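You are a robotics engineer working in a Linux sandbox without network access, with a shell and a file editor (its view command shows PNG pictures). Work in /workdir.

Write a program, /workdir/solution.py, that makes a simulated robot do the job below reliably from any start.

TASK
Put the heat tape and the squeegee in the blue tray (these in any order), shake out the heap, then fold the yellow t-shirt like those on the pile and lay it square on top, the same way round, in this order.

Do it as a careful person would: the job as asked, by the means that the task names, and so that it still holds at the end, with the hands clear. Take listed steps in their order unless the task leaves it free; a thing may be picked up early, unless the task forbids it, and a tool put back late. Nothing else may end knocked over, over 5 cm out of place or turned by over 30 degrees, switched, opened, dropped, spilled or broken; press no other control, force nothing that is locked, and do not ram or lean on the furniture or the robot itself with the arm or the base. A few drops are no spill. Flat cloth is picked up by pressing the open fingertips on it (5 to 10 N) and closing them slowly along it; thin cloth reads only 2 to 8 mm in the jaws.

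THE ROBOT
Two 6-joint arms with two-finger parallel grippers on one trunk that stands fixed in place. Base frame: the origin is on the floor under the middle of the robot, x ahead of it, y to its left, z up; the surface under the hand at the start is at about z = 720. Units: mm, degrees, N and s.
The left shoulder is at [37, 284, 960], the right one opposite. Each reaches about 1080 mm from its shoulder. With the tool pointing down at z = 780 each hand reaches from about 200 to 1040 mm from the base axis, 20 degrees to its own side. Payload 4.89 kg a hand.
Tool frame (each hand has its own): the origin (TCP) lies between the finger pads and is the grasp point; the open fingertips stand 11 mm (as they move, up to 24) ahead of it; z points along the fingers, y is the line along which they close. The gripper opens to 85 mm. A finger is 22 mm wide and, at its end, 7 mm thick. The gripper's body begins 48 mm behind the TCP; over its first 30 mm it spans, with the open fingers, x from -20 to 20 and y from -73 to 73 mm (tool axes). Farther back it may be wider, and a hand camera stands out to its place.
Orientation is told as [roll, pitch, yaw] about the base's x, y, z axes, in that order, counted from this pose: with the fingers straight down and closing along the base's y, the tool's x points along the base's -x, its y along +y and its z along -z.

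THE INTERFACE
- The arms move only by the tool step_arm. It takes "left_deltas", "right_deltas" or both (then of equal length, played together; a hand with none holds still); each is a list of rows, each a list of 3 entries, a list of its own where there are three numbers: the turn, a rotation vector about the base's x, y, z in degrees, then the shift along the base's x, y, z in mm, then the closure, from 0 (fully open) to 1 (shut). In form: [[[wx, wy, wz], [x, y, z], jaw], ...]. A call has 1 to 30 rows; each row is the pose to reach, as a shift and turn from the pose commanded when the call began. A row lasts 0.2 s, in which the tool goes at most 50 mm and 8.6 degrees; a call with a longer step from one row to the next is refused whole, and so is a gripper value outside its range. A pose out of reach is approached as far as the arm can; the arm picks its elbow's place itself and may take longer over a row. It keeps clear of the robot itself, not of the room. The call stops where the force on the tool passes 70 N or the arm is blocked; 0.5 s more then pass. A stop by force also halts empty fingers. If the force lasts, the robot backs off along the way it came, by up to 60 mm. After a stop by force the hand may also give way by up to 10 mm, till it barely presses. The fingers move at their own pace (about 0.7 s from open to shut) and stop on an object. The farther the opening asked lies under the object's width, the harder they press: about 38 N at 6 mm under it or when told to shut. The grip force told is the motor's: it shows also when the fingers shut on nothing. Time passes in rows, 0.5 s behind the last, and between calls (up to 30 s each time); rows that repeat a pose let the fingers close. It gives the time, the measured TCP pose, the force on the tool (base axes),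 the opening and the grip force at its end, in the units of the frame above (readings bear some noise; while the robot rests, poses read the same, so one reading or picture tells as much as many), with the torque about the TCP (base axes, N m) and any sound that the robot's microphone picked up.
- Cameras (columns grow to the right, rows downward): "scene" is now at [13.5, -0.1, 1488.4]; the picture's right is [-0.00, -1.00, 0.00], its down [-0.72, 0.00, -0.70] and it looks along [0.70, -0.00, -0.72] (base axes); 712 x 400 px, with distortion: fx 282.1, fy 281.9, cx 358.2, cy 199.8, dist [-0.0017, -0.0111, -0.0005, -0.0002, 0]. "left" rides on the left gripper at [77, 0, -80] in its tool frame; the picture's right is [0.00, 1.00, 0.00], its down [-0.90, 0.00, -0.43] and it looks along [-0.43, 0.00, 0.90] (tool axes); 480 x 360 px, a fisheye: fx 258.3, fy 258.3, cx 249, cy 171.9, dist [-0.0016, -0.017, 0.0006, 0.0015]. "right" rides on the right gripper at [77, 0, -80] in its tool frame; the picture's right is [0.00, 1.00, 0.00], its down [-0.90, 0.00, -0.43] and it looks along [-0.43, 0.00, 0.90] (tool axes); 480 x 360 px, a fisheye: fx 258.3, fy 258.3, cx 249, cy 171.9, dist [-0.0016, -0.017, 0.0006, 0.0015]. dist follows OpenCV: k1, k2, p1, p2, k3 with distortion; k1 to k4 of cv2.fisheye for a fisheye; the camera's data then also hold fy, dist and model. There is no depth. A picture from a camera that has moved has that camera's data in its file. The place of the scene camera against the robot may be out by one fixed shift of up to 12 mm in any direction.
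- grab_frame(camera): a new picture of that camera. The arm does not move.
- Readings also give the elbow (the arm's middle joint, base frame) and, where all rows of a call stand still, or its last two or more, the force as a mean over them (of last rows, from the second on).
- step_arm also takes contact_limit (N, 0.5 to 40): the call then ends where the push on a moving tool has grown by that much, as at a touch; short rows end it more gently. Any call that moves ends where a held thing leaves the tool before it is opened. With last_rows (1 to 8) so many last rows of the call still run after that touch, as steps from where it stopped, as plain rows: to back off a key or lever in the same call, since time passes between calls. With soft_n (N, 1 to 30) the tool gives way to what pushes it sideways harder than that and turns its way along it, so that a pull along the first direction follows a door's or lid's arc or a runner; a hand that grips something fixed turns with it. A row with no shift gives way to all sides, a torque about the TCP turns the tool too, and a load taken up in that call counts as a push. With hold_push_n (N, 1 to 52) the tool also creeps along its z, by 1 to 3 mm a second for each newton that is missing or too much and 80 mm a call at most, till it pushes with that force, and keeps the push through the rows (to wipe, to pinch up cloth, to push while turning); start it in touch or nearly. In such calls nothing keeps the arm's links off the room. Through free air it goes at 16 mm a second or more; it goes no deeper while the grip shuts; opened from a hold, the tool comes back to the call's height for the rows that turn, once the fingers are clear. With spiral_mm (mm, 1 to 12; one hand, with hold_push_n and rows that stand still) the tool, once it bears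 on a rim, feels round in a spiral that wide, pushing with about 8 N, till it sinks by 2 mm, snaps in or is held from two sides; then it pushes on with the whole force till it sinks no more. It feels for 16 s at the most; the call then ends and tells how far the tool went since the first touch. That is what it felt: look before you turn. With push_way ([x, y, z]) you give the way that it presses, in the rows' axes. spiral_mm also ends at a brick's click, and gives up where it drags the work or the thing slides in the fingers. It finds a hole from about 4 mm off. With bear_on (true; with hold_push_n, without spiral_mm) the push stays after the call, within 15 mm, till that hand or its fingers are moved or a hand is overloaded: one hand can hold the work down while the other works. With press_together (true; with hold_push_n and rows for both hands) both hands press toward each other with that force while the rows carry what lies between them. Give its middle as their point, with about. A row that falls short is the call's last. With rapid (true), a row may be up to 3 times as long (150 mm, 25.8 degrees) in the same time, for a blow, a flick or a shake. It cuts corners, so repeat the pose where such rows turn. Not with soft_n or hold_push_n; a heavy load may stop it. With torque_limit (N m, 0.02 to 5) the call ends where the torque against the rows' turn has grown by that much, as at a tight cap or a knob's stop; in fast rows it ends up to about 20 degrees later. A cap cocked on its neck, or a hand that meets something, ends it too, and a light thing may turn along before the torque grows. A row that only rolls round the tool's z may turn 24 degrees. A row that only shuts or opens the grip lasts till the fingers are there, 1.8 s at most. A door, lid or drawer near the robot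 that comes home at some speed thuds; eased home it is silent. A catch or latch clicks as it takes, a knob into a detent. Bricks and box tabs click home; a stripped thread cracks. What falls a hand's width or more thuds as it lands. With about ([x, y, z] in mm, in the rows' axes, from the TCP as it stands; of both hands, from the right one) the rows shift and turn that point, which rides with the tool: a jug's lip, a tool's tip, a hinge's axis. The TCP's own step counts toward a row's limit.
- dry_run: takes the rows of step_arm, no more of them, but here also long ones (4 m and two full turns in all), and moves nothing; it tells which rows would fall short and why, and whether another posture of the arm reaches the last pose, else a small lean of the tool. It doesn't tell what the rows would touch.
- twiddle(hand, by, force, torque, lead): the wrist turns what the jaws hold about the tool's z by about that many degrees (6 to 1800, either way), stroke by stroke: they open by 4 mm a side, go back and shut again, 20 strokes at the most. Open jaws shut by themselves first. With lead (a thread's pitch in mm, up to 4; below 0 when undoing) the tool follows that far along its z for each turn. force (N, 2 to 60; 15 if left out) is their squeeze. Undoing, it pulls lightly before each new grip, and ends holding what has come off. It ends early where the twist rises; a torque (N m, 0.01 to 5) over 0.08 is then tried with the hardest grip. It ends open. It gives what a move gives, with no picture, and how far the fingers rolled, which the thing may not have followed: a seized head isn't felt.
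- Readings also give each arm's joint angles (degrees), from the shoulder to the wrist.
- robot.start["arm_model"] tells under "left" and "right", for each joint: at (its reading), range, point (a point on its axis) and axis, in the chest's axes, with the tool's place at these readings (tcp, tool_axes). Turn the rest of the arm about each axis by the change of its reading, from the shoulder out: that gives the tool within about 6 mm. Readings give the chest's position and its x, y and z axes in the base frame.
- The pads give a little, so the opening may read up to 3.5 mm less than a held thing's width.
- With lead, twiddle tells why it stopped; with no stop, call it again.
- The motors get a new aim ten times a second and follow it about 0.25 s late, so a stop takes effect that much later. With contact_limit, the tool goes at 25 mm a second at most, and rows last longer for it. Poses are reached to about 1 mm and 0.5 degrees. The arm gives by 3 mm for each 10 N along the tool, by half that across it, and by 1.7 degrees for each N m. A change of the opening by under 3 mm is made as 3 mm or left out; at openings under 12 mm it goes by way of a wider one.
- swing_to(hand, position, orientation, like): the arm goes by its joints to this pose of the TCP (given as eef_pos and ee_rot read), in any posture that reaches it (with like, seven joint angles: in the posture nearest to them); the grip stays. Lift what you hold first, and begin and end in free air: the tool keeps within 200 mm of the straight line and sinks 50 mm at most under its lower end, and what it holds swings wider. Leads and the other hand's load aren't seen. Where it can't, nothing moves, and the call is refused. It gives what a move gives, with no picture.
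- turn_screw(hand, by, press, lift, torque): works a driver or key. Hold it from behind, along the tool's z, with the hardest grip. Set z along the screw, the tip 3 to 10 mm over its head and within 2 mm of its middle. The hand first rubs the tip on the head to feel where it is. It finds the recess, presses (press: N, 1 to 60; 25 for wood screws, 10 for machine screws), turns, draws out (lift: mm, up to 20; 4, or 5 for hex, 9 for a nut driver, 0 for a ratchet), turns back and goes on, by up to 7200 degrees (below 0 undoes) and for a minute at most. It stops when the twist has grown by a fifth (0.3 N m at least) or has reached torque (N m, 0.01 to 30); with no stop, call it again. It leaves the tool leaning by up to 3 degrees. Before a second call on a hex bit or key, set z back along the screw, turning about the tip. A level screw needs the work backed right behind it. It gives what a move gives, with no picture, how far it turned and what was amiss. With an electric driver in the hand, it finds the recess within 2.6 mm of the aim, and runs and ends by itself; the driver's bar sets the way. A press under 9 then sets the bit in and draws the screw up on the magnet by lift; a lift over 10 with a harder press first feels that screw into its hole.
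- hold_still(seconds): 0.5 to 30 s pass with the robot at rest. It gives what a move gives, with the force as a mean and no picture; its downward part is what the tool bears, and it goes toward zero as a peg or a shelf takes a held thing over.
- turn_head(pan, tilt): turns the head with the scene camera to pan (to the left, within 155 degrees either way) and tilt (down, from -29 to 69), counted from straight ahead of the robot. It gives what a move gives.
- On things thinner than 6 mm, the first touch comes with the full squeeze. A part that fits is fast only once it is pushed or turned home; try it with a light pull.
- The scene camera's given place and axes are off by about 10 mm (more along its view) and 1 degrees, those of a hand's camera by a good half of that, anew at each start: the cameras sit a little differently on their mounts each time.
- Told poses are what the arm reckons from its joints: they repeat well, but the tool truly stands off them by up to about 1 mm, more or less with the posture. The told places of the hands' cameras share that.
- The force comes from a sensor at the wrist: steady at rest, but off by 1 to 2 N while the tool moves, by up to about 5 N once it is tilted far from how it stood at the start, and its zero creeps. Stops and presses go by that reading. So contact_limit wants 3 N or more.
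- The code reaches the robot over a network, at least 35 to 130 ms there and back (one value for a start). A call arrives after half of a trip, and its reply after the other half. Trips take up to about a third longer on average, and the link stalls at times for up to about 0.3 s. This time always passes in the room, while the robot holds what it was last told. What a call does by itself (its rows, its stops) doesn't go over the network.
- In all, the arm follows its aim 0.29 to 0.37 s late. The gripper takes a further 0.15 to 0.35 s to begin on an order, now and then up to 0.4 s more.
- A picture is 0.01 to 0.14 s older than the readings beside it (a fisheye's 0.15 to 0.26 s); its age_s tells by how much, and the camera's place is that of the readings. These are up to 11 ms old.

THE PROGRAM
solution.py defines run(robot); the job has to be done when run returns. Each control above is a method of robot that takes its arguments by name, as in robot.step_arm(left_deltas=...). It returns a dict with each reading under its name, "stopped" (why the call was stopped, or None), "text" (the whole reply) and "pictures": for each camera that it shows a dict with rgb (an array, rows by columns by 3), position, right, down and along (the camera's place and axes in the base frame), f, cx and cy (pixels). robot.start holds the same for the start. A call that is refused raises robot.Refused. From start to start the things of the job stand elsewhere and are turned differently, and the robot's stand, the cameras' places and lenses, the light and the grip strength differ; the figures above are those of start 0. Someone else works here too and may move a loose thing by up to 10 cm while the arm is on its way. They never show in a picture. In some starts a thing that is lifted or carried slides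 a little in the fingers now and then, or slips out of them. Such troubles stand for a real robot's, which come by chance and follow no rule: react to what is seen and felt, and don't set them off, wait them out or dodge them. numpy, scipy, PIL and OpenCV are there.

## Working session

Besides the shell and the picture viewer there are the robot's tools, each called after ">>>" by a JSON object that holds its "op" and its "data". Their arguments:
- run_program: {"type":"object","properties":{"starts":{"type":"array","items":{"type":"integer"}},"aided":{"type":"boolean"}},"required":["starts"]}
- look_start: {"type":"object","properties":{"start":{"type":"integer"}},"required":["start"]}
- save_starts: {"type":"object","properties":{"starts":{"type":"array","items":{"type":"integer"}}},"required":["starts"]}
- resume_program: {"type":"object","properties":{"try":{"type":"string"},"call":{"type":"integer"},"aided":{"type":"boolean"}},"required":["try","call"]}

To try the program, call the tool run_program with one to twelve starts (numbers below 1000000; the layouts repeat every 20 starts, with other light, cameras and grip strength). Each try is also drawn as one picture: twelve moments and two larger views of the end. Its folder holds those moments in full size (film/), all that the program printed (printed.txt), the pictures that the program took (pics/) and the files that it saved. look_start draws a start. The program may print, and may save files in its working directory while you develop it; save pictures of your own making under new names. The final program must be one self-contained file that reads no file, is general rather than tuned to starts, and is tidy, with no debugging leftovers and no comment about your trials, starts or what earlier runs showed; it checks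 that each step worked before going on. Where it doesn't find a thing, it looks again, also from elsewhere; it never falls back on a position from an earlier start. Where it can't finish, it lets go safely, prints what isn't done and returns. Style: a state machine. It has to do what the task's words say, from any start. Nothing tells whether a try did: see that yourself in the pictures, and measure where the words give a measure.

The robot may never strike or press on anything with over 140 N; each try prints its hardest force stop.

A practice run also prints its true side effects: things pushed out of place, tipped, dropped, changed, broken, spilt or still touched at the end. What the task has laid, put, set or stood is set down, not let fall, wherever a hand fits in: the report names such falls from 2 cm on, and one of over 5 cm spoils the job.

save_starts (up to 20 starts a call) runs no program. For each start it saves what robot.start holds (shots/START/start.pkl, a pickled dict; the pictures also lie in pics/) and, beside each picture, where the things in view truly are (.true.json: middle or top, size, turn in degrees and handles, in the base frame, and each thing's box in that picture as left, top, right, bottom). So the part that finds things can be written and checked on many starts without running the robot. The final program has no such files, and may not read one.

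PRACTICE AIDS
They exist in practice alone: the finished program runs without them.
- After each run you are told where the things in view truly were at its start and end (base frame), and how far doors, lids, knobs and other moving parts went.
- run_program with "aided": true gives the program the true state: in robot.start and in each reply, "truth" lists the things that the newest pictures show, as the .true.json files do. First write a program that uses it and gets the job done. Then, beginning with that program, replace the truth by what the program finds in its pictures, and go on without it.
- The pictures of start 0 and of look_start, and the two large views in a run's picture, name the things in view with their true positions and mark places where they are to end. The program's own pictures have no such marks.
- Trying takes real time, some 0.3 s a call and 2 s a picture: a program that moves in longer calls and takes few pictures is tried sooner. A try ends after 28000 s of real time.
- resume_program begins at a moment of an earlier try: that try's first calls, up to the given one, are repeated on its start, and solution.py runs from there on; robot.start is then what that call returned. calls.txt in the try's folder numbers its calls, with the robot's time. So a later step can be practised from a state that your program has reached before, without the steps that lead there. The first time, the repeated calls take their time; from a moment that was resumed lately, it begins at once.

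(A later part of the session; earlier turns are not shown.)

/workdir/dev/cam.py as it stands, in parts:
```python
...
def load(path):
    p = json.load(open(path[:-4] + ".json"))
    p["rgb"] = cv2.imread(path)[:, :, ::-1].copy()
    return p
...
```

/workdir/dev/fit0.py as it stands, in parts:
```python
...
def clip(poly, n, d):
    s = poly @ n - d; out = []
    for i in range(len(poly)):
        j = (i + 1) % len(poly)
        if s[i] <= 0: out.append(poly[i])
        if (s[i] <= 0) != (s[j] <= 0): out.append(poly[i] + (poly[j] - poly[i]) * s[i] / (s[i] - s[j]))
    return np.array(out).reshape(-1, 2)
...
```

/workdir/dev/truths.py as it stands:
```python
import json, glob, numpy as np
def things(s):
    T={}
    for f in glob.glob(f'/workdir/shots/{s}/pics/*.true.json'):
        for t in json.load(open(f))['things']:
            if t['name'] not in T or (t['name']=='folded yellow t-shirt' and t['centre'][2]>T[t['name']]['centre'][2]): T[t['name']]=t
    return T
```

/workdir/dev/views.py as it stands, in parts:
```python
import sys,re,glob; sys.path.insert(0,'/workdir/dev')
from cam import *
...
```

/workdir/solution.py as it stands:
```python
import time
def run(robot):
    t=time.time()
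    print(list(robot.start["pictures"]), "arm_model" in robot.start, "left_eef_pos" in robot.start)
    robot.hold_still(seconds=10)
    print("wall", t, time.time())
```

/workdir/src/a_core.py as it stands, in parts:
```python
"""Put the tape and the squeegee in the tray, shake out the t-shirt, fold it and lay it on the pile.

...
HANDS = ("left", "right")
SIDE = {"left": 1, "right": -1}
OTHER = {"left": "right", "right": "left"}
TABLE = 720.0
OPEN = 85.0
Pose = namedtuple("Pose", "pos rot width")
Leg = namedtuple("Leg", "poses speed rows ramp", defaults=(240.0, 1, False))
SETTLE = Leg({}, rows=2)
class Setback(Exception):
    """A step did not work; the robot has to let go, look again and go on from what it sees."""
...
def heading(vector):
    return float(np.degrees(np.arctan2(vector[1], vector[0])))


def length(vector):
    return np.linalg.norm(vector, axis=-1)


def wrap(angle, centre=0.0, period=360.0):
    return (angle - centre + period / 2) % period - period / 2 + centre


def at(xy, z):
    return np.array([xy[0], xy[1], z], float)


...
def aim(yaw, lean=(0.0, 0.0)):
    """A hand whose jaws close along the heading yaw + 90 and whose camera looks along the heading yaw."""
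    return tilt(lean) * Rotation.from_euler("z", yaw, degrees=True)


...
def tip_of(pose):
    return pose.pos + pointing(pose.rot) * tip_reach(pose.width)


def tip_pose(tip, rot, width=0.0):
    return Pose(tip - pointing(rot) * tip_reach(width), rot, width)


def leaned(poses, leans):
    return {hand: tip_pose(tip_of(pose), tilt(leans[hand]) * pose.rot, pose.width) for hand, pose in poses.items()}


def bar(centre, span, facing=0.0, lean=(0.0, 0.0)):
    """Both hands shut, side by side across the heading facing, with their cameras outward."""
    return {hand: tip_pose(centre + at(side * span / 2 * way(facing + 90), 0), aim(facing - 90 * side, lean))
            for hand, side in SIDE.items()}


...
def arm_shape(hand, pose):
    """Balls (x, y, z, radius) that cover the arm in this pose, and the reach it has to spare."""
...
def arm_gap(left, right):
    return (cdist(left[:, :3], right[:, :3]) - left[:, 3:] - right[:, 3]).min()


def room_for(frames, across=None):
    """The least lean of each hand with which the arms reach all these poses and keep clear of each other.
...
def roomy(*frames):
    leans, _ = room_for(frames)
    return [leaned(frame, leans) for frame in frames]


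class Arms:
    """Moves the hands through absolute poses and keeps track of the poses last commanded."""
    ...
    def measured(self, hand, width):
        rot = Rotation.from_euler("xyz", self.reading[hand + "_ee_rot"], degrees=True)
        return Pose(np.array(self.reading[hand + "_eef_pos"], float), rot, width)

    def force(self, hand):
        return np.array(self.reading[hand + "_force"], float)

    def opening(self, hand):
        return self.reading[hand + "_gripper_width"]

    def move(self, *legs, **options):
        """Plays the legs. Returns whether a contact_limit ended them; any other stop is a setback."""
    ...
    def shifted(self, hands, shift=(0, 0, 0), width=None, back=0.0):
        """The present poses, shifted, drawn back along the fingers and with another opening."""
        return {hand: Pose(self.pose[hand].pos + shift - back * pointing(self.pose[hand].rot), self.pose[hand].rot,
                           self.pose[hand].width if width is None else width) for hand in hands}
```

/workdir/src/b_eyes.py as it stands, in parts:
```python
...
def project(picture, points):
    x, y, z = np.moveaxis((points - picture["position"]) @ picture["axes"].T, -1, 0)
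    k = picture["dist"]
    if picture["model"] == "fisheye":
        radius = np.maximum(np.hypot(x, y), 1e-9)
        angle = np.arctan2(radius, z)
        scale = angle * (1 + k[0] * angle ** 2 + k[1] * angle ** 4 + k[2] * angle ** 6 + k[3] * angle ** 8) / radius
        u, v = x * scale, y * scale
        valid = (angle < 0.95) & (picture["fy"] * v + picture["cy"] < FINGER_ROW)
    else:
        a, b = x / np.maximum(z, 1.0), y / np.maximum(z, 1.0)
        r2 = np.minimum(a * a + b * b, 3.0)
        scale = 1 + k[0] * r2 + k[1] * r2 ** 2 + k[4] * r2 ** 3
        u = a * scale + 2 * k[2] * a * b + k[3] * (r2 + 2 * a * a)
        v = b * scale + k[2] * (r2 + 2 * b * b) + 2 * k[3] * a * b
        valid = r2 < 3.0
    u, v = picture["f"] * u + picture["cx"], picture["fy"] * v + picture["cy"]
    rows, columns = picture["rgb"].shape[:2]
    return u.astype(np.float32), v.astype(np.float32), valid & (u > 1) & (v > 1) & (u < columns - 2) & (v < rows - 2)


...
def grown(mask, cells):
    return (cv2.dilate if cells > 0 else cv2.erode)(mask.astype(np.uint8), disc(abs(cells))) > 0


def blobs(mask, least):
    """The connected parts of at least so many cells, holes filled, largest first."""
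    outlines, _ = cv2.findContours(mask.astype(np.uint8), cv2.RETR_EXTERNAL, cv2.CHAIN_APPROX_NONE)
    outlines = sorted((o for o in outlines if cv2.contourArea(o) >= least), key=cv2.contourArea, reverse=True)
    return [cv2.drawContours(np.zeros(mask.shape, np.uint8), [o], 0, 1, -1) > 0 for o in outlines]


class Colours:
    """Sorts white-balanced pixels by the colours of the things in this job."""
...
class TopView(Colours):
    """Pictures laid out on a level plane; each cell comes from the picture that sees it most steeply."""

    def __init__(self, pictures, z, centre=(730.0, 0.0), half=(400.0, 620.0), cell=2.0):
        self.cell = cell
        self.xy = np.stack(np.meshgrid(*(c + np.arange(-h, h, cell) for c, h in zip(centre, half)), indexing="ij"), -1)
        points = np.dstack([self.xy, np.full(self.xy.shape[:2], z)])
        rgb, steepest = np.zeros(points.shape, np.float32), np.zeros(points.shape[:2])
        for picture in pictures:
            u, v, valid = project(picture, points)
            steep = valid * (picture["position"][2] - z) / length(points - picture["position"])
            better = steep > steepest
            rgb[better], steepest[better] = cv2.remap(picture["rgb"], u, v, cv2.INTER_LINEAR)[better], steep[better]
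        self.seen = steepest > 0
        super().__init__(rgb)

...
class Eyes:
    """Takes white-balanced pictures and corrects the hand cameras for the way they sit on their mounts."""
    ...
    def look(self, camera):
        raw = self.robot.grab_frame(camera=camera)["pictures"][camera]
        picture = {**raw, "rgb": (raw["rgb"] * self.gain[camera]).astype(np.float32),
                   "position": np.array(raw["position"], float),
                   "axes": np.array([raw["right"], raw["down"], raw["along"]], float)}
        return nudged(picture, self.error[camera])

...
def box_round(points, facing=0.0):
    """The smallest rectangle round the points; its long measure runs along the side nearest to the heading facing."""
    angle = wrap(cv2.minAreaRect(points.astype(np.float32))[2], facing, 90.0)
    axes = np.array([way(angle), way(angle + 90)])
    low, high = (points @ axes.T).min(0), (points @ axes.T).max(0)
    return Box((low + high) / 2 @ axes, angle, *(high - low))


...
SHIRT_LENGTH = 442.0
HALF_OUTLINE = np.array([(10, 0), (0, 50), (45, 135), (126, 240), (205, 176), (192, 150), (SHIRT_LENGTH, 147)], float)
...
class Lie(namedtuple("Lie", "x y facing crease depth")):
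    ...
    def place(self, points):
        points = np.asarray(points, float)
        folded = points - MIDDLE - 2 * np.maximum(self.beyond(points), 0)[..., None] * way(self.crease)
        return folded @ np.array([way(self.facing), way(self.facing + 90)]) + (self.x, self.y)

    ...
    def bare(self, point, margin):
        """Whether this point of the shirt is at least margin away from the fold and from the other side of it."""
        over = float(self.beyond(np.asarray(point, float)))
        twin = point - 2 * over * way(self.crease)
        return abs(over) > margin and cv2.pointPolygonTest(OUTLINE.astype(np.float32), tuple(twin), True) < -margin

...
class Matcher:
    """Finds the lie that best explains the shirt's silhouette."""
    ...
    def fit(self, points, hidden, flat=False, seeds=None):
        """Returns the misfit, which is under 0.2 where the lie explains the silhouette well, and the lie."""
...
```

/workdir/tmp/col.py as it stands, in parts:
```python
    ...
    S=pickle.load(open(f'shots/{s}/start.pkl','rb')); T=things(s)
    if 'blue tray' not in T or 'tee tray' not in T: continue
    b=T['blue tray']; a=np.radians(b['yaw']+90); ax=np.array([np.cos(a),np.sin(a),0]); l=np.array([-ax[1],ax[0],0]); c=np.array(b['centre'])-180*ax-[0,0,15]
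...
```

```bash
cd /workdir; cat > src/c_job.py <<'E'
# ---------------------------------------------------------------- the job

PILE_TOP = 771.0
PARK = Pose(np.array([450.0, 450.0, 1050.0]), aim(-90), OPEN)
STAR_VIEWS = (("right", 0, 0, (30, -180, 350)), ("right", 0, 0, (30, 200, 350)), ("right", 160, 0, (30, 0, 130)),
              ("right", 90, 20, (30, 0, 130)), ("right", 90, -25, (30, 0, 130)), ("right", 0, 0, (30, 0, 100)),
              ("left", 0, -30, (30, -100, 380)), ("left", 0, -35, (30, 0, 130)))

Bite = namedtuple("Bite", "opening depth meet thickness")
Bite.__doc__ = "A pinch across an edge: how far in from it the inner finger stands, and where the fingers meet."
Grip = namedtuple("Grip", "start meet axis yaw opening thickness")
Shirt = namedtuple("Shirt", "points hidden star")


def edge_grip(edge, inward, yaw, bite):
    return Grip(edge + (bite.depth - bite.opening / 2) * way(inward), edge + bite.meet * way(inward), inward,
                wrap(inward - 90, yaw, 180), bite.opening, bite.thickness)


def corner_grip(hand, points, corner):
    inward = heading(points[length(points - corner) < 45].mean(0) - corner)
    spot = corner + 20 * way(inward)
    return Grip(spot, spot, inward + 90, wrap(inward, -90 * SIDE[hand], 180), 45.0, 0.0)


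def grip_pose(grip):
    slope = np.degrees(np.arctan2(grip.thickness, grip.opening))
    return tip_pose(at(grip.start, TABLE + grip.thickness / 2), aim(grip.yaw, slope * way(grip.axis)), grip.opening)


def edge_near(points, spot, inward):
    """The outermost point of the cloth on the line through spot that runs along the heading inward."""
    along, aside = (points - spot) @ way(inward), (points - spot) @ way(inward + 90)
    near = (np.abs(aside) < 6) & (np.abs(along) < 70)
    if not near.any():
        raise Setback("the cloth's edge is not where it was expected")
    return spot + along[near].min() * way(inward)


class Job:
    """A state machine: each state does one step, checks it and returns the next state."""

    SHOULDER = np.array([36.0, 115.0])
    SHOULDER_BITE = Bite(45.0, 35.0, 20.0, 3.0)
    FLAP_BITE = Bite(40.0, 30.0, 30.0, 3.0)
    HEM_BITE = Bite(45.0, 38.0, 38.0, 7.0)
    PACKET_BITE = Bite(60.0, 50.0, 50.0, 15.0)
    FOLD_AT = (90.0, 85.0)
    FLAP_LEAN = 35.0
    BY_FOLD = False

    def __init__(self, robot):
        self.arms, self.eyes, self.matcher = Arms(robot), Eyes(robot), Matcher()
        self.star = self.clear = self.left = self.right = self.near = None
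        self.shirt = self.lie = self.upper_end = None
        self.sides_to_fold = []

    def work(self):
        state = self.calibrate
        for _ in range(30):
            try:
                state = state()
            except Setback as setback:
                print(f"Setback: {setback}.")
                state = self.recover
            if state is None:
                return

    # ------------------------------------------------------------ looking

    def look_from(self, hand, pose):
        self.arms.move(Leg({hand: pose}, 400), SETTLE, rapid=True)
        return self.eyes.look(hand)

    def survey(self, y=0.0):
        near, far = Pose(at((547, y), 1095), aim(0), OPEN), Pose(at((740, y), 1050), aim(0, (10, 0)), OPEN)
        self.arms.move(Leg({"left": PARK, "right": near}, 400), SETTLE, rapid=True)
        return [self.eyes.look("right"), self.look_from("right", far)]

    @property
    def middle(self):
        return (self.left + self.right) / 2

    def cloth_in(self, pictures):
        view = TopView(pictures, TABLE + 4)
        parts = blobs(grown(grown(((view.yellowness > 0.2) | view.blue) & self.clear, 2), -2), 300)
        if not parts:
            raise Setback("the shirt is not in view")
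        return Shirt(view.xy[parts[0]], view.xy[grown(parts[0], 40) & ~(view.seen & self.clear)],
                     (view.blue & parts[0]).sum() * view.cell ** 2)

    def see_shirt(self):
        self.shirt = self.cloth_in(self.survey(self.middle - 30))
        return self.shirt

    def see_pile(self):
        picture = self.look_from("right", Pose(self.star + (52, 0, 340), aim(0), OPEN))
        view = TopView([picture], self.star[2] - 6, self.star[:2], (260, 220), 1.0)
        parts = blobs(grown(grown(view.yellow, -3), 3), 20000)
        if not parts:
            raise Setback("the pile is not in view")
        return box_round(view.xy[parts[0]])

    # ------------------------------------------------------------ handling cloth

    def check_hold(self, hands):
        for hand in hands:
            if self.arms.opening(hand) < 1.0:
                raise Setback(f"the {hand} hand holds no cloth")

    def pinch(self, grips, leans=None):
        """Presses the open fingertips on the cloth and closes them slowly along it."""
        arms = self.arms
        down = {hand: grip_pose(grip) for hand, grip in grips.items()}
        leans = leans or room_for([down], {hand: grip.axis + 90 for hand, grip in grips.items()})[0]
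        down = leaned(down, leans)

        def raised(height):
            return {hand: pose._replace(pos=pose.pos + (0, 0, height + 11 * np.sin(np.radians(length(leans[hand])))))
                    for hand, pose in down.items()}

        arms.move(Leg(raised(75)), Leg(raised(22)), SETTLE)
        rest = {hand: arms.force(hand)[2] for hand in grips}
        arms.move(Leg(raised(6)), Leg(raised(-1), rows=2), Leg({}))
        for _ in range(3):
            excess = {hand: arms.force(hand)[2] - rest[hand] - 7.5 for hand in grips}
            if max(map(abs, excess.values())) < 3.5:
                break
            arms.move(Leg({hand: arms.shifted([hand], (0, 0, np.clip(0.3 * excess[hand], -3, 12)))[hand] for hand in grips}), SETTLE)
        shut = {hand: tip_pose(tip_of(arms.pose[hand]) + at(grip.meet - grip.start, 0), arms.pose[hand].rot)
                for hand, grip in grips.items()}
        arms.move(Leg(shut, rows=max(grip.opening for grip in grips.values()) / 7, ramp=True), Leg({}))
        self.check_hold(grips)

    def let_go(self, hands, opening=35.0):
        arms = self.arms
        arms.move(Leg(arms.shifted(hands, width=opening)), SETTLE,
                  Leg(arms.shifted(hands, (0, 0, 10), opening, 45), 150), Leg(arms.shifted(hands, (0, 0, 70), opening, 65)))

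    def shake(self, hands):
        high, low = self.arms.shifted(hands), self.arms.shifted(hands, (0, 0, -130))
        self.arms.move(*[Leg(low, 700), Leg({}), Leg(high, 700), Leg({})] * 2, rapid=True)
        self.check_hold(hands)

    def take_tail(self, holder, shake):
        """Lets the shirt hang from one hand, trails it over the table and pinches its end with the other."""
        side, free = SIDE[holder], OTHER[holder]

        def both(holder_y, holder_z, free_y):
            return {holder: tip_pose(at((500, self.middle + side * holder_y), holder_z), aim(-90 * side, (0, -10 * side))),
                    free: Pose(at((500, self.middle + side * free_y), 1000), aim(90 * side), OPEN)}

        top, = roomy(both(-180, 1215, -500))
        self.arms.move(Leg({holder: top[holder]._replace(pos=at(self.arms.pose[holder].pos, 0) / 2 + top[holder].pos / 2
                                                         + (0, 0, 560)), free: top[free]}), Leg(top))
        self.check_hold([holder])
        if shake:
            self.shake([holder])
        self.arms.move(Leg(both(270, 900, -40), 220), SETTLE)
        self.check_hold([holder])
        points = self.cloth_in([self.eyes.look(free)]).points
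        self.pinch({free: corner_grip(free, points, points[np.argmin(side * points[:, 1])])})

    def hand_over(self, holder):
        self.arms.move(Leg(bar(at((500, self.middle), 1080), 200)))
        self.check_hold([OTHER[holder]])
        self.arms.move(Leg(self.arms.shifted([holder], width=60.0)), SETTLE)

    def stretch(self, centre, slack, taut):
        """Draws the hands apart until the cloth between them is straight. Returns their distance."""
        self.arms.move(Leg(bar(centre, slack)), SETTLE)
        self.check_hold(HANDS)
        self.arms.move(Leg(bar(centre, taut), 25), contact_limit=3.5)
        span = self.arms.pose["left"].pos[1] - self.arms.pose["right"].pos[1] - 6
        self.arms.move(Leg(bar(centre, span)))
        return span

    def lay(self, end, span, drop, drag, facing=0.0, surface=TABLE, surplus=90.0, lean=35.0):
        """Lays the cloth that hangs drop below the fingertips, drawing it along the heading drag till they are at end."""
        path = ((drop + surplus, drop + 25), (drop + surplus - 20, drop - 15), (drop + surplus / 3 - 40, drop - 40),
                (60, 45), (0, 18))
        frames = roomy(*(bar(at(end - to_go * way(drag), surface + height), span, facing, -lean * way(drag))
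                         for to_go, height in path))
        self.arms.move(Leg(frames[0]), SETTLE, *(Leg(frame, 180) for frame in frames[1:]))
        self.check_hold(HANDS)
        self.let_go(HANDS)

    def turn_over(self, grips, targets, lean, height):
        """Pinches a flap with both hands, carries it over in an arc and sets it down."""
        back = heading(sum(grips[hand].meet - targets[hand] for hand in HANDS))
        down = {hand: grip_pose(grips[hand]) for hand in HANDS}
        over = {hand: tip_pose(at(targets[hand], TABLE + height), aim(grips[hand].yaw, lean * way(back)), 35.0) for hand in HANDS}
        leans, _ = room_for([down, over], {hand: grips[hand].axis + 90 for hand in HANDS})
        self.pinch(grips, leans)
        over, legs = leaned(over, leans), []
        for part in np.linspace(0, 1, 9)[1:]:
            poses = {}
            for hand in HANDS:
                first, last = self.arms.pose[hand], over[hand]
                chord = tip_of(last) - tip_of(first)
                tip = tip_of(first) + chord * (1 - np.cos(np.pi * part)) / 2 + (0, 0, 0.4 * length(chord) * np.sin(np.pi * part))
                poses[hand] = tip_pose(tip, Rotation.from_rotvec(part * (last.rot * first.rot.inv()).as_rotvec()) * first.rot)
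            legs.append(Leg(poses, 170))
        self.arms.move(*legs)
        self.check_hold(HANDS)
        self.let_go(HANDS)

    # ------------------------------------------------------------ states

    def calibrate(self):
        """Finds the print on the pile and views it from several sides to learn how the hand cameras sit."""
        view = TopView(self.survey(), PILE_TOP)
        stars = view.stars()
        if not stars:
            raise Setback("the pile is not in view")
        guess = at(min(stars, key=lambda star: view.table[length(view.xy - star) < 170].mean()), PILE_TOP)
        sightings = []
        for hand, yaw, lean, offset in STAR_VIEWS:
            rot = aim(yaw, (0, lean))
            if hand == "left":
                self.arms.move(Leg({"right": Pose(at((450, -560), 1100), aim(0), OPEN)}, 400), rapid=True)
            picture = self.look_from(hand, Pose(guess - rot.apply(np.multiply(offset, (-1, 1, -1))), rot, OPEN))
            for star in TopView([picture], PILE_TOP, guess[:2], (100, 100), 0.5).stars()[:1]:
                sightings.append((hand, picture, at(star, PILE_TOP)))
        self.arms.move(Leg({"left": PARK}, 400), rapid=True)
        self.star, miss = self.eyes.calibrate(sightings, guess)
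        if miss >= 3.0 or len(sightings) < 6:
            raise Setback("the views of the pile do not agree")
        return self.map_table

    def map_table(self):
        """Notes the bare table round the heap: the room in which the shirt may be spread."""
        view = TopView(self.survey(), TABLE)
        heaps = [blob for blob in blobs(view.yellow, 2000) if not blob[length(view.xy - self.star[:2]) < 10].any()]
        heaps = [blob for blob in heaps if view.table[grown(blob, 10) & ~grown(blob, 5)].mean() > 0.5]
        if not heaps:
            raise Setback("the heap is not in view")
        self.clear = grown(grown(view.table | grown(heaps[0], 10), 1), -1)
        x, y = view.xy[heaps[0]].mean(0)
        blocked = view.xy[grown(grown(view.seen & ~self.clear, -2), 2)]
        self.near = blocked[(np.abs(blocked[:, 1] - y) < 100) & (blocked[:, 0] < x), 0].max(initial=370.0)
        beside = blocked[(blocked[:, 0] > self.near + 60) & (blocked[:, 0] < self.near + 480), 1]
        self.left, self.right = beside[beside > y].min(initial=y + 280), beside[beside < y].max(initial=y - 280)
        return self.inspect

    def inspect(self):
        """Looks how the shirt lies and picks the step that brings it nearer to lying flat on its face, collar near."""
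        points, hidden, star = self.see_shirt()
        box = box_round(points)
        if max(box.long, box.wide) < 320:
            return self.shake_heap
        misfit, self.lie = self.matcher.fit(points, hidden, flat=True)
        if misfit < 0.45:
            self.sides_to_fold = [1, -1]
            ready = star < 500 and abs(wrap(self.lie.facing)) < 12 and abs(self.lie.y - self.middle) < 50
            return self.fold_side if ready else self.lay_by_shoulders
        misfit, self.lie = self.matcher.fit(points, hidden)
        if misfit > 0.35:
            self.lie = None
        elif all(self.lie.bare(self.SHOULDER * (1, side), 25) for side in (1, -1)):
            return self.lay_by_shoulders
        return self.shake_by_corner

    def shake_heap(self):
        """Pinches the top of the heap and shakes it out, then takes its end twice, hand over hand."""
        spot = self.shirt.points.mean(0)
        self.arms.move(Leg({"right": Pose(at(spot, 860), aim(45), 45.0)}))
        for height in (58, 40):
            self.arms.move(Leg({"right": Pose(at(spot, TABLE + height), aim(45), 45.0)}, 150))
            self.arms.move(Leg(self.arms.shifted(["right"], width=0.0)))
            if self.arms.opening("right") > 2.0:
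                break
            self.arms.move(Leg(self.arms.shifted(["right"], width=45.0)))
        else:
            self.pinch({"right": Grip(spot, spot, 135.0, 45.0, 45.0, 0.0)})
        self.take_tail("right", shake=True)
        self.hand_over("right")
        return self.lay_by_ends("left")

    def shake_by_corner(self):
        """Takes a corner that sticks out, a sleeve if one can be told, and then the corner opposite."""
        points = self.shirt.points
        sleeves = [HALF_OUTLINE[3] * (1, side) for side in (1, -1)]
        sleeves = [self.lie.place(tip) for tip in sleeves if self.lie and self.lie.bare(tip, 15)]
        hull = cv2.approxPolyDP(cv2.convexHull(points.astype(np.float32)), 12, True)[:, 0].astype(float)
        ends = hull[list(np.unravel_index(cdist(hull, hull).argmax(), (len(hull),) * 2))]
        depth = np.abs((hull - ends[0]) @ way(heading(ends[1] - ends[0]) + 90))
        if sleeves:
            depth = -cdist(hull, sleeves).min(1)
        elif self.upper_end is not None:
            depth -= 120 * (length(hull - self.upper_end) > length(hull - ends[length(ends - self.upper_end).argmax()]))
        corner = hull[depth.argmax()]
        hand = "left" if corner[1] > self.middle else "right"
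        self.pinch({hand: corner_grip(hand, points, corner)})
        return self.lay_by_ends(hand)

    def lay_by_ends(self, holder):
        self.take_tail(holder, shake=False)
        chord = length(tip_of(self.arms.pose["left"]) - tip_of(self.arms.pose["right"]))
        span = self.stretch(at((520, self.middle), 1170), chord - 20, 535)
        self.shake(HANDS)
        end = np.array([self.near + 85, self.right + 60 + span / 2])
        self.upper_end = end + (0, SIDE[holder] * span / 2)
        self.lay(end, span, 300, 180)
        return self.inspect

    def lay_by_shoulders(self):
        """Holds the shirt up by its shoulders and lays it out; if it hangs with its print away, across the table first."""
        spots = [self.SHOULDER * (1, side) for side in (1, -1)]
        inward = heading(self.lie.place(spots[0] + (10, 0)) - self.lie.place(spots[0]))
        edges = [edge_near(self.shirt.points, self.lie.place(spot), inward) for spot in spots]
        facing = wrap(inward, 0, 180)
        if abs(facing) > 70 and self.lie.depth == Matcher.NO_FOLD:
            facing = wrap(inward + 180 * (self.shirt.star > 500))
        edges.sort(key=lambda edge: -edge @ way(facing + 90))
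        self.pinch({hand: edge_grip(edge, inward, facing - 90 * SIDE[hand], self.SHOULDER_BITE)
                    for hand, edge in zip(HANDS, edges)})
        span, held = length(edges[0] - edges[1]), self.SHOULDER[0] + self.SHOULDER_BITE.depth
        drop = SHIRT_LENGTH - held
        centre = (edges[0] + edges[1]) / 2
        lifted, = roomy(bar(at(centre + 90 * way(inward), TABLE + 200), span, facing))
        hanging = at((620, self.middle), TABLE + drop + 70)
        self.arms.move(Leg(lifted), Leg(bar(hanging, span)))
        self.shake(HANDS)
        if self.print_faces_robot(hanging):
            self.lay(np.array([self.near + 45 + held, self.middle]), span, drop, 180)
        else:
            self.lay(np.array([640, self.right + 40 + held]), span, drop, -90, -90, surplus=40, lean=25)
        return self.inspect

    def print_faces_robot(self, hanging):
        picture = self.eyes.look("scene")
        offsets = np.stack(np.meshgrid([0.0], np.arange(-90, 90, 2.0), np.arange(-220, 0, 2.0)), -1)[:, 0]
        u, v, _ = project(picture, hanging + offsets)
        return Colours(cv2.remap(picture["rgb"], u, v, cv2.INTER_LINEAR)).blue.sum() > 100

    def fold_side(self):
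        """Folds one side over the back, by the sleeve and the hem corner."""
        side, lie, points = self.sides_to_fold[0], self.lie, self.shirt.points
        inward = lie.facing - 90 * side
        axes = np.array([way(lie.facing), -way(inward)])
        collar = lie.place((0, 0))
        down, out = ((points - collar) @ axes.T).T
        hem = down[(out > 90) & (out < 135)].max()
        own = "left" if side > 0 else "right"
        spots = {own: (hem - 20, 147), OTHER[own]: (down[out > out.max() - 8].mean() + 4, out.max())}
        grips, targets = {}, {}
        for hand, spot in spots.items():
            edge = edge_near(points, collar + spot @ axes, inward)
            grips[hand] = edge_grip(edge, inward, 0, self.FLAP_BITE)
            flap = (edge - collar) @ axes[1] - np.interp(spot[0], (0, SHIRT_LENGTH), self.FOLD_AT)
            targets[hand] = edge + (2 * flap - self.FLAP_BITE.depth) * way(inward)
        self.turn_over(grips, targets, self.FLAP_LEAN, 17)
        self.sides_to_fold.pop(0)
        points, hidden, _ = self.see_shirt()
        if not self.sides_to_fold:
            return self.fold_half
        _, fitted = self.matcher.fit(points, hidden, seeds=[lie._replace(crease=90 * side, depth=self.FOLD_AT[0])])
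        self.lie = fitted._replace(depth=Matcher.NO_FOLD)
        return self.fold_side

    def end_grips(self, box, end, bite, span):
        """Grips on the far (end = 1) or near (end = -1) edge of a folded shape."""
        inward = box.facing + 180 * (end > 0)
        spots = {hand: box.centre + end * box.long / 2 * way(box.facing) + side * span / 2 * way(box.facing + 90)
                 for hand, side in SIDE.items()}
        return {hand: edge_grip(edge_near(self.shirt.points, spot, inward), inward, box.facing - 90 * SIDE[hand], bite)
                for hand, spot in spots.items()}

    def fold_half(self):
        """Folds the hem over to the collar."""
        box = box_round(self.shirt.points)
        grips = self.end_grips(box, 1, self.HEM_BITE, 130)
        line = box.centre - (box.long / 2 - 8 - self.HEM_BITE.depth) * way(box.facing)
        self.turn_over(grips, {hand: line + side * 65 * way(box.facing + 90) for hand, side in SIDE.items()}, 35, 26)
        self.see_shirt()
        return self.stack

    def stack(self):
        """Lifts the folded shirt by one end and lays it on the pile, which turns its print up."""
        pile, box, bite = self.see_pile(), box_round(self.shirt.points), self.PACKET_BITE
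        end = 1 if self.BY_FOLD else -1
        self.pinch(self.end_grips(box, end, bite, 125))
        drop = box.long - bite.depth
        centre = box.centre + end * 20 * way(box.facing)
        self.arms.move(Leg(roomy(bar(at(centre, TABLE + drop), 125, box.facing))[0], 150),
                       Leg(roomy(bar(at(centre, self.star[2] + drop + 40), 125, box.facing))[0], 150))
        self.check_hold(HANDS)
        self.lay(pile.centre - end * (box.long / 2 - bite.depth) * way(pile.facing), 125, drop,
                 pile.facing + 180 * self.BY_FOLD, pile.facing, self.star[2] + 5, 40, 35 if self.BY_FOLD else 10)
        self.arms.move(Leg({"left": PARK}))
        self.see_pile()

    def recover(self):
        """Sets down whatever is held, opens the hands and starts again from what can be seen."""
        self.arms.move(Leg(self.arms.shifted(HANDS, width=50.0)), Leg(self.arms.shifted(HANDS, (0, 0, 50), 50.0)))
        return self.calibrate if self.clear is None else self.inspect


def run(robot):
    Job(robot).work()
E
cat > src/hooks.py <<'E'


# ================================================================ development only
import time, traceback
_log = open("log.txt", "w")
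_S = {"n": 0, "stage": "", "truth": None}
def _f(x):
    if isinstance(x, (np.ndarray, float, np.floating)): return str(np.round(x, 1).tolist())
    if isinstance(x, (tuple, list)): return "(" + " ".join(_f(v) for v in x) + ")"
    return str(x)
def log(*a): _log.write(" ".join(_f(x) for x in a) + "\n"); _log.flush()
STARTS = {560.7: 0, 675.9: 1, 598.0: 2, 656.1: 3, 593.6: 4, 664.6: 5, 685.7: 6, 619.3: 7, 544.5: 8, 591.7: 9, 614.4: 10, 616.4: 11, 652.0: 12, 645.2: 13, 561.6: 14, 674.5: 15, 535.8: 17, 600.4: 18, 641.5: 19}
class Spy:
    def __init__(s, robot): s.r = robot; s.start = robot.start; s.Refused = robot.Refused; s.t = robot.start["time_s"]
    def step_arm(s, **kw):
        t = time.time(); L = s.r.step_arm(**kw); _S["n"] += 1
        hs = [h for h in HANDS if h + "_deltas" in kw]
        log("#%d t=%.1f dt=%.1f rows=%d real=%.0f" % (_S["n"], L["time_s"], L["time_s"] - s.t, len(kw[hs[0] + "_deltas"]), time.time() - t),
            *[h[0] + str([round(v) for v in L[h + "_eef_pos"]]) + " F" + _f(np.array(L[h + "_force"])) + " w" + str(L[h + "_gripper_width"]) for h in hs], L["stopped"] or "")
        s.t = L["time_s"]; return L
    def grab_frame(s, camera, tag=None):
        r = s.r.grab_frame(camera=camera); _S["n"] += 1
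        log("#%d look" % _S["n"], camera, tag or _S["stage"]); _S["truth"] = r.get("truth") or _S["truth"]
        for t in r.get("truth") or []:
            if t["name"] == "yellow t-shirt" and "own_corners" in t:
                log("   truth", np.array(t["own_corners"]).astype(int), np.array(t["neck"]).astype(int), "open", "%.2f" % t["lies_open"], "top", t["top_z"])
        return r
    def __getattr__(s, k): _S["n"] += 1; return getattr(s.r, k)
def _wrap(cls, name, before=None, after=None):
    old = getattr(cls, name)
    def new(self, *a, **k):
        if before: before(self, *a, **k)
        out = old(self, *a, **k)
        if after: after(self, out, *a, **k)
        return out
    new.__name__ = name; setattr(cls, name, new)
def _stage(name):
    def f(self, *a, **k):
        _S["stage"] = name; _S["job"] = self; log("==", name, "t=%.0f" % self.arms.reading["time_s"])
        if hasattr(self.arms.robot.r, "stage"): self.arms.robot.r.stage(name, self)
    return f
for _n in [n for n in vars(Job) if n in "calibrate stow map_table inspect shake_heap shake_by_corner lay_by_shoulders lay_by_hem fold_side check_side tuck fold_half stack check_stack recover".split()]: _wrap(Job, _n, _stage(_n))
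def _gaps(self, rows, options):
    g, m = 1e9, 1e9
    for row in rows:
        P = {**self.pose, **row}; (a, ma), (b, mb) = (arm_shape(h, P[h]) for h in HANDS)
        g, m = min(g, arm_gap(a, b)), min(m, ma, mb)
    if g < 12 or m < 3: log("   !! tight: gap %.0f reach %.0f" % (g, m), _S["stage"])
def _stray(self, out, rows, options):
    for h, p in rows[-1].items():
        if self.pose[h] is not p: log("   resync", h, p.pos, self.pose[h].pos)
_wrap(Arms, "play", _gaps, _stray)
_wrap(Matcher, "fit", None, lambda self, out, *a, **k: log("   fit", "flat" if k.get("flat") else "fold", "%.2f" % out[0], out[1], "area", len(a[0]) * 4))
_wrap(Eyes, "calibrate", None, lambda self, out, *a: log("   calib", len(a[0]), out, self.error["left"], self.error["right"], "ERR", repr({k: v.round(3).tolist() for k, v in self.error.items()})))
_wrap(Job, "map_table", None, lambda self, out: log("   map", self.left, self.right, self.near))
_wrap(Job, "see_pile", None, lambda self, out: log("   pile", out, [(t["centre"], t["yaw"]) for t in _S["truth"] or [] if t["name"].startswith("folded")]))
_wrap(Job, "stretch", None, lambda self, out, *a: log("   span", out))
_wrap(Job, "pinch", lambda self, grips, leans=None: log("   grips", [(h, g.start, g.axis, g.yaw) for h, g in grips.items()], list((leans or {}).values())))
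_Setback_init = Setback.__init__
Setback.__init__ = lambda s, m: (log("   SETBACK", m), _Setback_init(s, m))[1]
def snap(job, tag, cams=("scene",)):
    for c in cams: job.arms.robot.grab_frame(camera=c, tag=tag)
def run(robot):
    spy = Spy(robot); job = Job(spy); sid = STARTS.get(robot.start["left_eef_pos"][0], -1)
    try:
        setup(job, sid, spy)
        job.work()
    except Exception:
        log(traceback.format_exc()); print(traceback.format_exc()[-400:])
    log("end", job.arms.reading["time_s"])
E
cat > src/x1.py <<'E'
class Enough(Exception): pass
def setup(job, sid, spy):
    k = {0: 0, 1: 1, 2: 2, 3: 3, 5: 4, 6: 5, 7: 6, 8: 7, 9: 8, 10: 9, 12: 10, 13: 11}.get(sid, 0)
    job.SHOULDER, job.SHOULDER_BITE = [(np.array([36., 115]), Bite(45., 35., 20., 3.)), (np.array([45., 135]), Bite(36., 26., 26., 3.)), (np.array([36., 115]), Bite(36., 26., 8., 3.))][k % 3]
    job.FLAP_BITE, job.FOLD_AT = [(Bite(40., 30., 30., 3.), (90., 85.)), (Bite(30., 22., 22., 3.), (90., 85.)), (Bite(40., 30., 12., 3.), (92., 78.)), (Bite(36., 30., 24., 3.), (94., 70.))][k % 4]
    job.BY_FOLD = k % 2 == 1 if k < 6 else k % 2 == 0
    job.HEM_BITE = [Bite(45., 38., 38., 7.), Bite(45., 36., 18., 7.)][k // 3 % 2]
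    job.PACKET_BITE = [Bite(60., 50., 50., 15.), Bite(60., 48., 22., 15.), Bite(50., 40., 30., 18.)][k // 2 % 3]
    log("variant", k, job.SHOULDER, job.SHOULDER_BITE, job.FLAP_BITE, job.FOLD_AT, job.HEM_BITE, job.PACKET_BITE, job.BY_FOLD)
    def after_pinch(self, out, grips, leans=None):
        if len(grips) == 2: snap(self, "pinched " + _S["stage"], HANDS)
    _wrap(Job, "pinch", None, after_pinch)
    _wrap(Job, "let_go", lambda self, *a, **k: snap(self, "before letgo " + _S["stage"], ("scene", "right")) if _S["stage"] in ("lay_by_shoulders", "fold_side", "fold_half", "stack") else None)
    _wrap(Job, "lay", lambda self, *a, **k: snap(self, "hang " + _S["stage"]) if _S["stage"] != "lay_by_shoulders" else None)
    def limit(self):
        if self.arms.reading["time_s"] > 290: raise Enough
    _wrap(Job, "inspect", limit)
    def stow_views(self):
        T = {t["name"]: t for t in spy.start["truth"]}
        for n in ("heat tape", "squeegee", "tee tray"):
            if n in T:
                c = T[n].get("centre") or T[n]["top"]; _S["stage"] = n
                self.look_from("right", Pose(at(c, 860), aim(T[n]["yaw"] + 90), OPEN))
        _S["stage"] = "map_table"
    _wrap(Job, "map_table", stow_views)
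E
cat > build.sh <<'E'
#!/bin/bash
# usage: build.sh [experiment]   (no argument: the final program)
cd /workdir
if [ -z "$1" ]; then cat src/a_core.py src/b_eyes.py src/c_job.py > solution.py
else cat src/a_core.py src/b_eyes.py src/c_job.py src/hooks.py src/$1.py > solution.py; fi
E
chmod +x build.sh; ./build.sh x1
cat > dev/mock.py <<'E'
"""Kinematic stand-in for the robot with a crude renderer: catches coding errors, over-long rows and unreachable poses."""
import sys, os, pickle, json, runpy, numpy as np, cv2
sys.path.insert(0, "/workdir/dev")
from truths import things
from cam import project
from scipy.spatial.transform import Rotation as Rot
R0 = np.diag([-1.0, 1.0, -1.0]); CAM = np.array([[0, 1, 0], [-.902, 0, -.432], [-.432, 0, .902]])
YEL, BLUE = (200, 185, 85), (95, 125, 175)
def way(a): return np.array([np.cos(np.radians(a)), np.sin(np.radians(a))])
def rect(c, a, l, w): return np.array([np.array(c[:2]) + i*l/2*way(a) + j*w/2*way(a+90) for i, j in ((1, 1), (1, -1), (-1, -1), (-1, 1))])
def star(c, a): return np.array([c + (47 if i % 2 == 0 else 20)*way(a+36*i) for i in range(10)])
def circ(c, r): return np.array([np.array(c[:2]) + r*way(a) for a in range(0, 360, 15)])
class Refused(Exception): pass
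class Mock:
    Refused = Refused
    def __init__(s, sid, G, script):
        s.start = pickle.load(open(f"/workdir/shots/{sid}/start.pkl", "rb")); s.G = G; s.script = script
        s.T = things(sid); s.start["truth"] = list(s.T.values())
        s.p = {h: np.array(s.start[h+"_eef_pos"]) for h in ("left", "right")}
        s.r = {h: Rot.identity() for h in s.p}; s.w = {h: 85.0 for h in s.p}; s.t = 0.0; s.n = 0
        s.cloth = [(circ(s.T["yellow t-shirt"]["centre"], 105), 724, YEL)]; s.name = ""; s.front = True; s.held = None; s.top = []
    def show(s, lie, up):
        s.cloth = [(p, 724, YEL) for p in lie.parts()] + [(star(lie.place((151, 0)), 0), 724, BLUE)]*up
    def stage(s, name, job):
        Lie = s.G["Lie"]; last, s.name = s.name, name; s.job = job
        if name == "inspect" and last in ("shake_heap", "shake_by_corner", "lay_by_shoulders", "lay_by_hem"):
            k = s.script.pop(0) if s.script else "flat"; m = job.middle
            if k == "SH": s.show(Lie(520, m+20, -141, 51, 94), 1); s.front = True
            if k == "SHw": s.show(Lie(520, m+20, -141, 51, 94), 0); s.front = False
            if k == "SH2": s.show(Lie(520, m+20, 141, -51, 94), 1); s.front = True
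            if k == "CH": s.show(Lie(470, m+20, -72, 108, 63), 0)
            if k == "mess": s.cloth = [(np.array([[450, -160], [450, 280], [600, 250], [540, 100], [640, 20], [600, -60]]), 724, YEL)]
            if k == "Y": s.show(Lie(640, job.right+240, 90, 0, 400), 0); s.front = True
            if k == "flat": s.show(Lie(job.near+245, m+5, 2, 0, 400), 0)
        if name == "fold_side":
            lie = job.lie
            if len(job.sides_to_fold) == 2: s.after = [(p, 724, YEL) for p in lie._replace(crease=90*job.sides_to_fold[0], depth=90).parts()]
            else: s.after = [(rect(lie.place((221, 0)), lie.facing, 442, 184), 724, YEL)]
        elif name == "fold_half": s.after = [(rect(job.lie.place((110, 0)), job.lie.facing, 220, 184), 724, YEL)]
        elif name == "stack": s.after = []
        else: s.after = None
    def polys(s):
        T = s.T; P = T["folded yellow t-shirt"]; a = P["yaw"]+90; c = np.array(P["centre"][:2]); tr = T["tee tray"]["top"]
        out = [(rect((790, 0), 0, 820, 1300), 720, (125, 160, 140)), (rect(c+97*way(a), a, 460, 230), 729, (215, 200, 158)), (rect(T["white bin"]["centre"], 0, 160, 190), 722, (220, 220, 225)),
               (rect(tr, a, 85, 170), 759, (50, 80, 140)), (circ(T["heat tape"]["centre"], 27), 749, (235, 140, 50)), (rect(T["squeegee"]["centre"], a, 36, 70), 751, (60, 140, 80)),
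               (rect(c, a, 229, 189), 771, YEL), (star(c-35*way(a), a), 771, BLUE)]
        cloth = s.cloth; hold = [h for h in s.p if s.w[h] < 1]
        if len(hold) == 1 and s.name.startswith("shake"):
            p = s.p[hold[0]]; d = -1 if hold[0] == "left" else 1
            cloth = [(np.array([[p[0], p[1]], [p[0]+60, p[1]+d*270], [p[0]+10, p[1]+d*350], [p[0]-60, p[1]+d*260]]), 724, YEL)]
        return out + cloth
    def render(s, cam):
        pic = dict(s.start["pictures"][cam]); im = np.zeros_like(pic["rgb"]); im[:] = (120, 95, 55)
        if cam != "scene":
            A = s.r[cam].as_matrix() @ R0; pic["position"] = (s.p[cam] + A @ [77, 0, -80]).tolist()
            pic["right"], pic["down"], pic["along"] = (CAM @ A.T).tolist()
            xs, ys = np.meshgrid(np.arange(480.), np.arange(360.)); u, v = (xs-pic["cx"])/pic["f"], (ys-pic["cy"])/pic["fy"]; r = np.maximum(np.hypot(u, v), 1e-9); t = r.copy(); k = pic["dist"]
            for _ in range(5): t = r/(1+k[0]*t**2+k[1]*t**4+k[2]*t**6+k[3]*t**8)
            ray = np.dstack([np.sin(t)*u/r, np.sin(t)*v/r, np.cos(t)]) @ (CAM @ A.T); c = np.array(pic["position"])
            for poly, z, col in s.polys():
                m = np.zeros((1600, 1600), np.uint8); cv2.fillPoly(m, [np.int32((poly+[0, 800])*16)], 1, shift=4)
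                q = (c + ray*((z-c[2])/np.minimum(ray[..., 2:], -1e-3))).astype(np.float32)
                im[cv2.remap(m, q[..., 0], q[..., 1]+800, cv2.INTER_NEAREST) > 0] = col
        elif s.front: im[:] = BLUE
        pic["rgb"] = np.clip(im / s.job.eyes.gain[cam], 0, 255).astype(np.uint8); return pic
    def reply(s):
        d = {k: v for k, v in s.start.items() if k not in ("pictures", "arm_model")}
        d["pictures"] = {}; d["time_s"] = s.t; s.n += 1; d["stopped"] = None
        for h in s.p:
            d[h+"_eef_pos"] = s.p[h].round(1).tolist(); d[h+"_ee_rot"] = s.r[h].as_euler("xyz", degrees=True).tolist(); d[h+"_gripper_width"] = round(max(s.w[h], 4.0), 1)
            d[h+"_force"] = [0, 0, 7.0*(s.p[h][2] < 756)]
        return d
    def step_arm(s, left_deltas=None, right_deltas=None, rapid=False, **kw):
        k = 3 if rapid else 1
        assert not (left_deltas and right_deltas) or len(left_deltas) == len(right_deltas)
        for h, rows in (("left", left_deltas), ("right", right_deltas)):
            if not rows: continue
            assert 1 <= len(rows) <= 30
            lp, lr = np.zeros(3), Rot.identity()
            for rv, dp, j in rows:
                r = Rot.from_rotvec(rv, degrees=True); step = (r*lr.inv()).as_rotvec(degrees=True)
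                assert 0 <= j <= 1 and np.linalg.norm(np.array(dp)-lp) <= 50.01*k and np.linalg.norm(step) <= 8.61*k, (h, rv, dp, lp)
                assert np.linalg.norm(rv) < 178, "turn near half a circle"
                lp, lr = np.array(dp), r
            if s.w[h] < 1 and j < 1 and s.after is not None: s.cloth = s.after
            s.p[h] = s.p[h] + lp; s.r[h] = lr*s.r[h]; s.w[h] = 85*(1-j); n = len(rows)
        s.t += 0.2*n + 0.6
        return s.reply()
    def grab_frame(s, camera): s.n += 1; return {"pictures": {camera: s.render(camera)}}
    def turn_head(s, pan, tilt): return s.reply()
    def hold_still(s, seconds): s.t += seconds; return s.reply()
if __name__ == "__main__":
    os.makedirs("/workdir/tmp/mock", exist_ok=True); os.chdir("/workdir/tmp/mock")
    for arg in sys.argv[1:]:
        sid, *script = arg.split(","); G = runpy.run_path("/workdir/solution.py")
        m = Mock(int(sid), G, script or ["SH"]); G["run"](m); print("start", sid, "ok", round(m.t), "s", m.n, "calls")
        os.system("grep -v '^#' log.txt | grep -v grips | cut -c1-170 | grep -E '%s'" % os.environ.get("G", "."))
E
time python3 dev/mock.py 0,CH,SHw,Y,flat
```

```text
variant 0 [36.0, 115.0] (45.0 35.0 20.0 3.0) (40.0 30.0 30.0 3.0) (90.0 85.0) (45.0 38.0 38.0 7.0) (60.0 50.0 50.0 15.0) False
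== calibrate t=0
   calib 8 ([535.7, -348.1, 770.9] 0.1) [0.0, 0.3, -0.0, 0.0, 0.0, 0.0] [-0.0, 0.0, -0.2, -0.0, 0.0, 0.0] ERR {'scene': [0.0, 0.0, 0.0, 0.0, 0.0, 0.0], 'right': [-0.029, 
== map_table t=29
   map 312.0 -222.0 380.0
== inspect t=33
== shake_heap t=36
   span 529.0
== inspect t=89
   fit flat 2.48 (468.9 -15.3 129.4 0 400.0) area 76976
   fit fold 0.24 (526.2 20.8 103.9 292.4 47.2) area 76976
== shake_by_corner t=92
   span 529.0
== inspect t=130
   fit flat 1.48 (497.6 125.4 347.8 0 400.0) area 91836
   fit fold 0.34 (527.1 66.0 224.4 45.0 94.1) area 91836
== lay_by_shoulders t=134
   !! tight: gap 83 reach -15 lay_by_shoulders
== inspect t=156
   fit flat 0.01 (638.9 18.3 89.9 0 400.0) area 142432
== lay_by_shoulders t=161
Traceback (most recent call last):
  File "/workdir/solution.py", line 921, in run
    job.work()
    ~~~~~~~~^^
  File "/workdir/solution.py", line 515, in work
    state = state()
  File "/workdir/solution.py", line 887, in new
    out = old(self, *a, **k)
  File "/workdir/solution.py", line 769, in lay_by_shoulders
    self.pinch({hand: edge_grip(edge, inward, facing - 90 * SIDE[hand], self.SHOULDER_BITE)
    ~~~~~~~~~~^^^^^^^^^^^^^^^^^^^^^^^^^^^^^^^^^^^^^^^^^^^^^^^^^^^^^^^^^^^^^^^^^^^^^^^^^^^^^
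  File "/workdir/solution.py", line 887, in new
    out = old(self, *a, **k)
  File "/workdir/solution.py", line 887, in new
    out = old(self, *a, **k)
  File "/workdir/solution.py", line 575, in pinch
    arms.move(Leg(raised(75)), Leg(raised(22)), SETTLE)
    ~~~~~~~~~^^^^^^^^^^^^^^^^^^^^^^^^^^^^^^^^^^^^^^^^^^
  File "/workdir/solution.py", line 169, in move
    stopped = self.play(rows[first:first + 30], options)
  File "/workdir/solution.py", line 887, in new
    out = old(self, *a, **k)
  File "/workdir/solution.py", line 197, in play
    self.reading = self.robot.step_arm(**deltas, **options)
                   ~~~~~~~~~~~~~~~~~~~^^^^^^^^^^^^^^^^^^^^^
  File "/workdir/solution.py", line 870, in step_arm
    t = time.time(); L = s.r.step_arm(**kw); _S["n"] += 1
                         ~~~~~~~~~~~~^^^^^^
  File "/workdir/dev/mock.py", line 83, in step_arm
    assert np.linalg.norm(rv) < 178, "turn near half a circle"
           ^^^^^^^^^^^^^^^^^^^^^^^^
AssertionError: turn near half a circle
end 160.8
             ~~~~~~~~~~~~~~~~~~~^^^^^^^^^^^^^^^^^^^^^
  File "/workdir/solution.py", line 870, in step_arm
    t = time.time(); L = s.r.step_arm(**kw); _S["n"] += 1
                         ~~~~~~~~~~~~^^^^^^
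  File "/workdir/dev/mock.py", line 83, in step_arm
    assert np.linalg.norm(rv) < 178, "turn near half a circle"
           ^^^^^^^^^^^^^^^^^^^^^^^^
AssertionError: turn near half a circle

start 0 ok 161 s 103 calls
real	0m11.344s
user	0m10.780s
sys	0m0.774s
```

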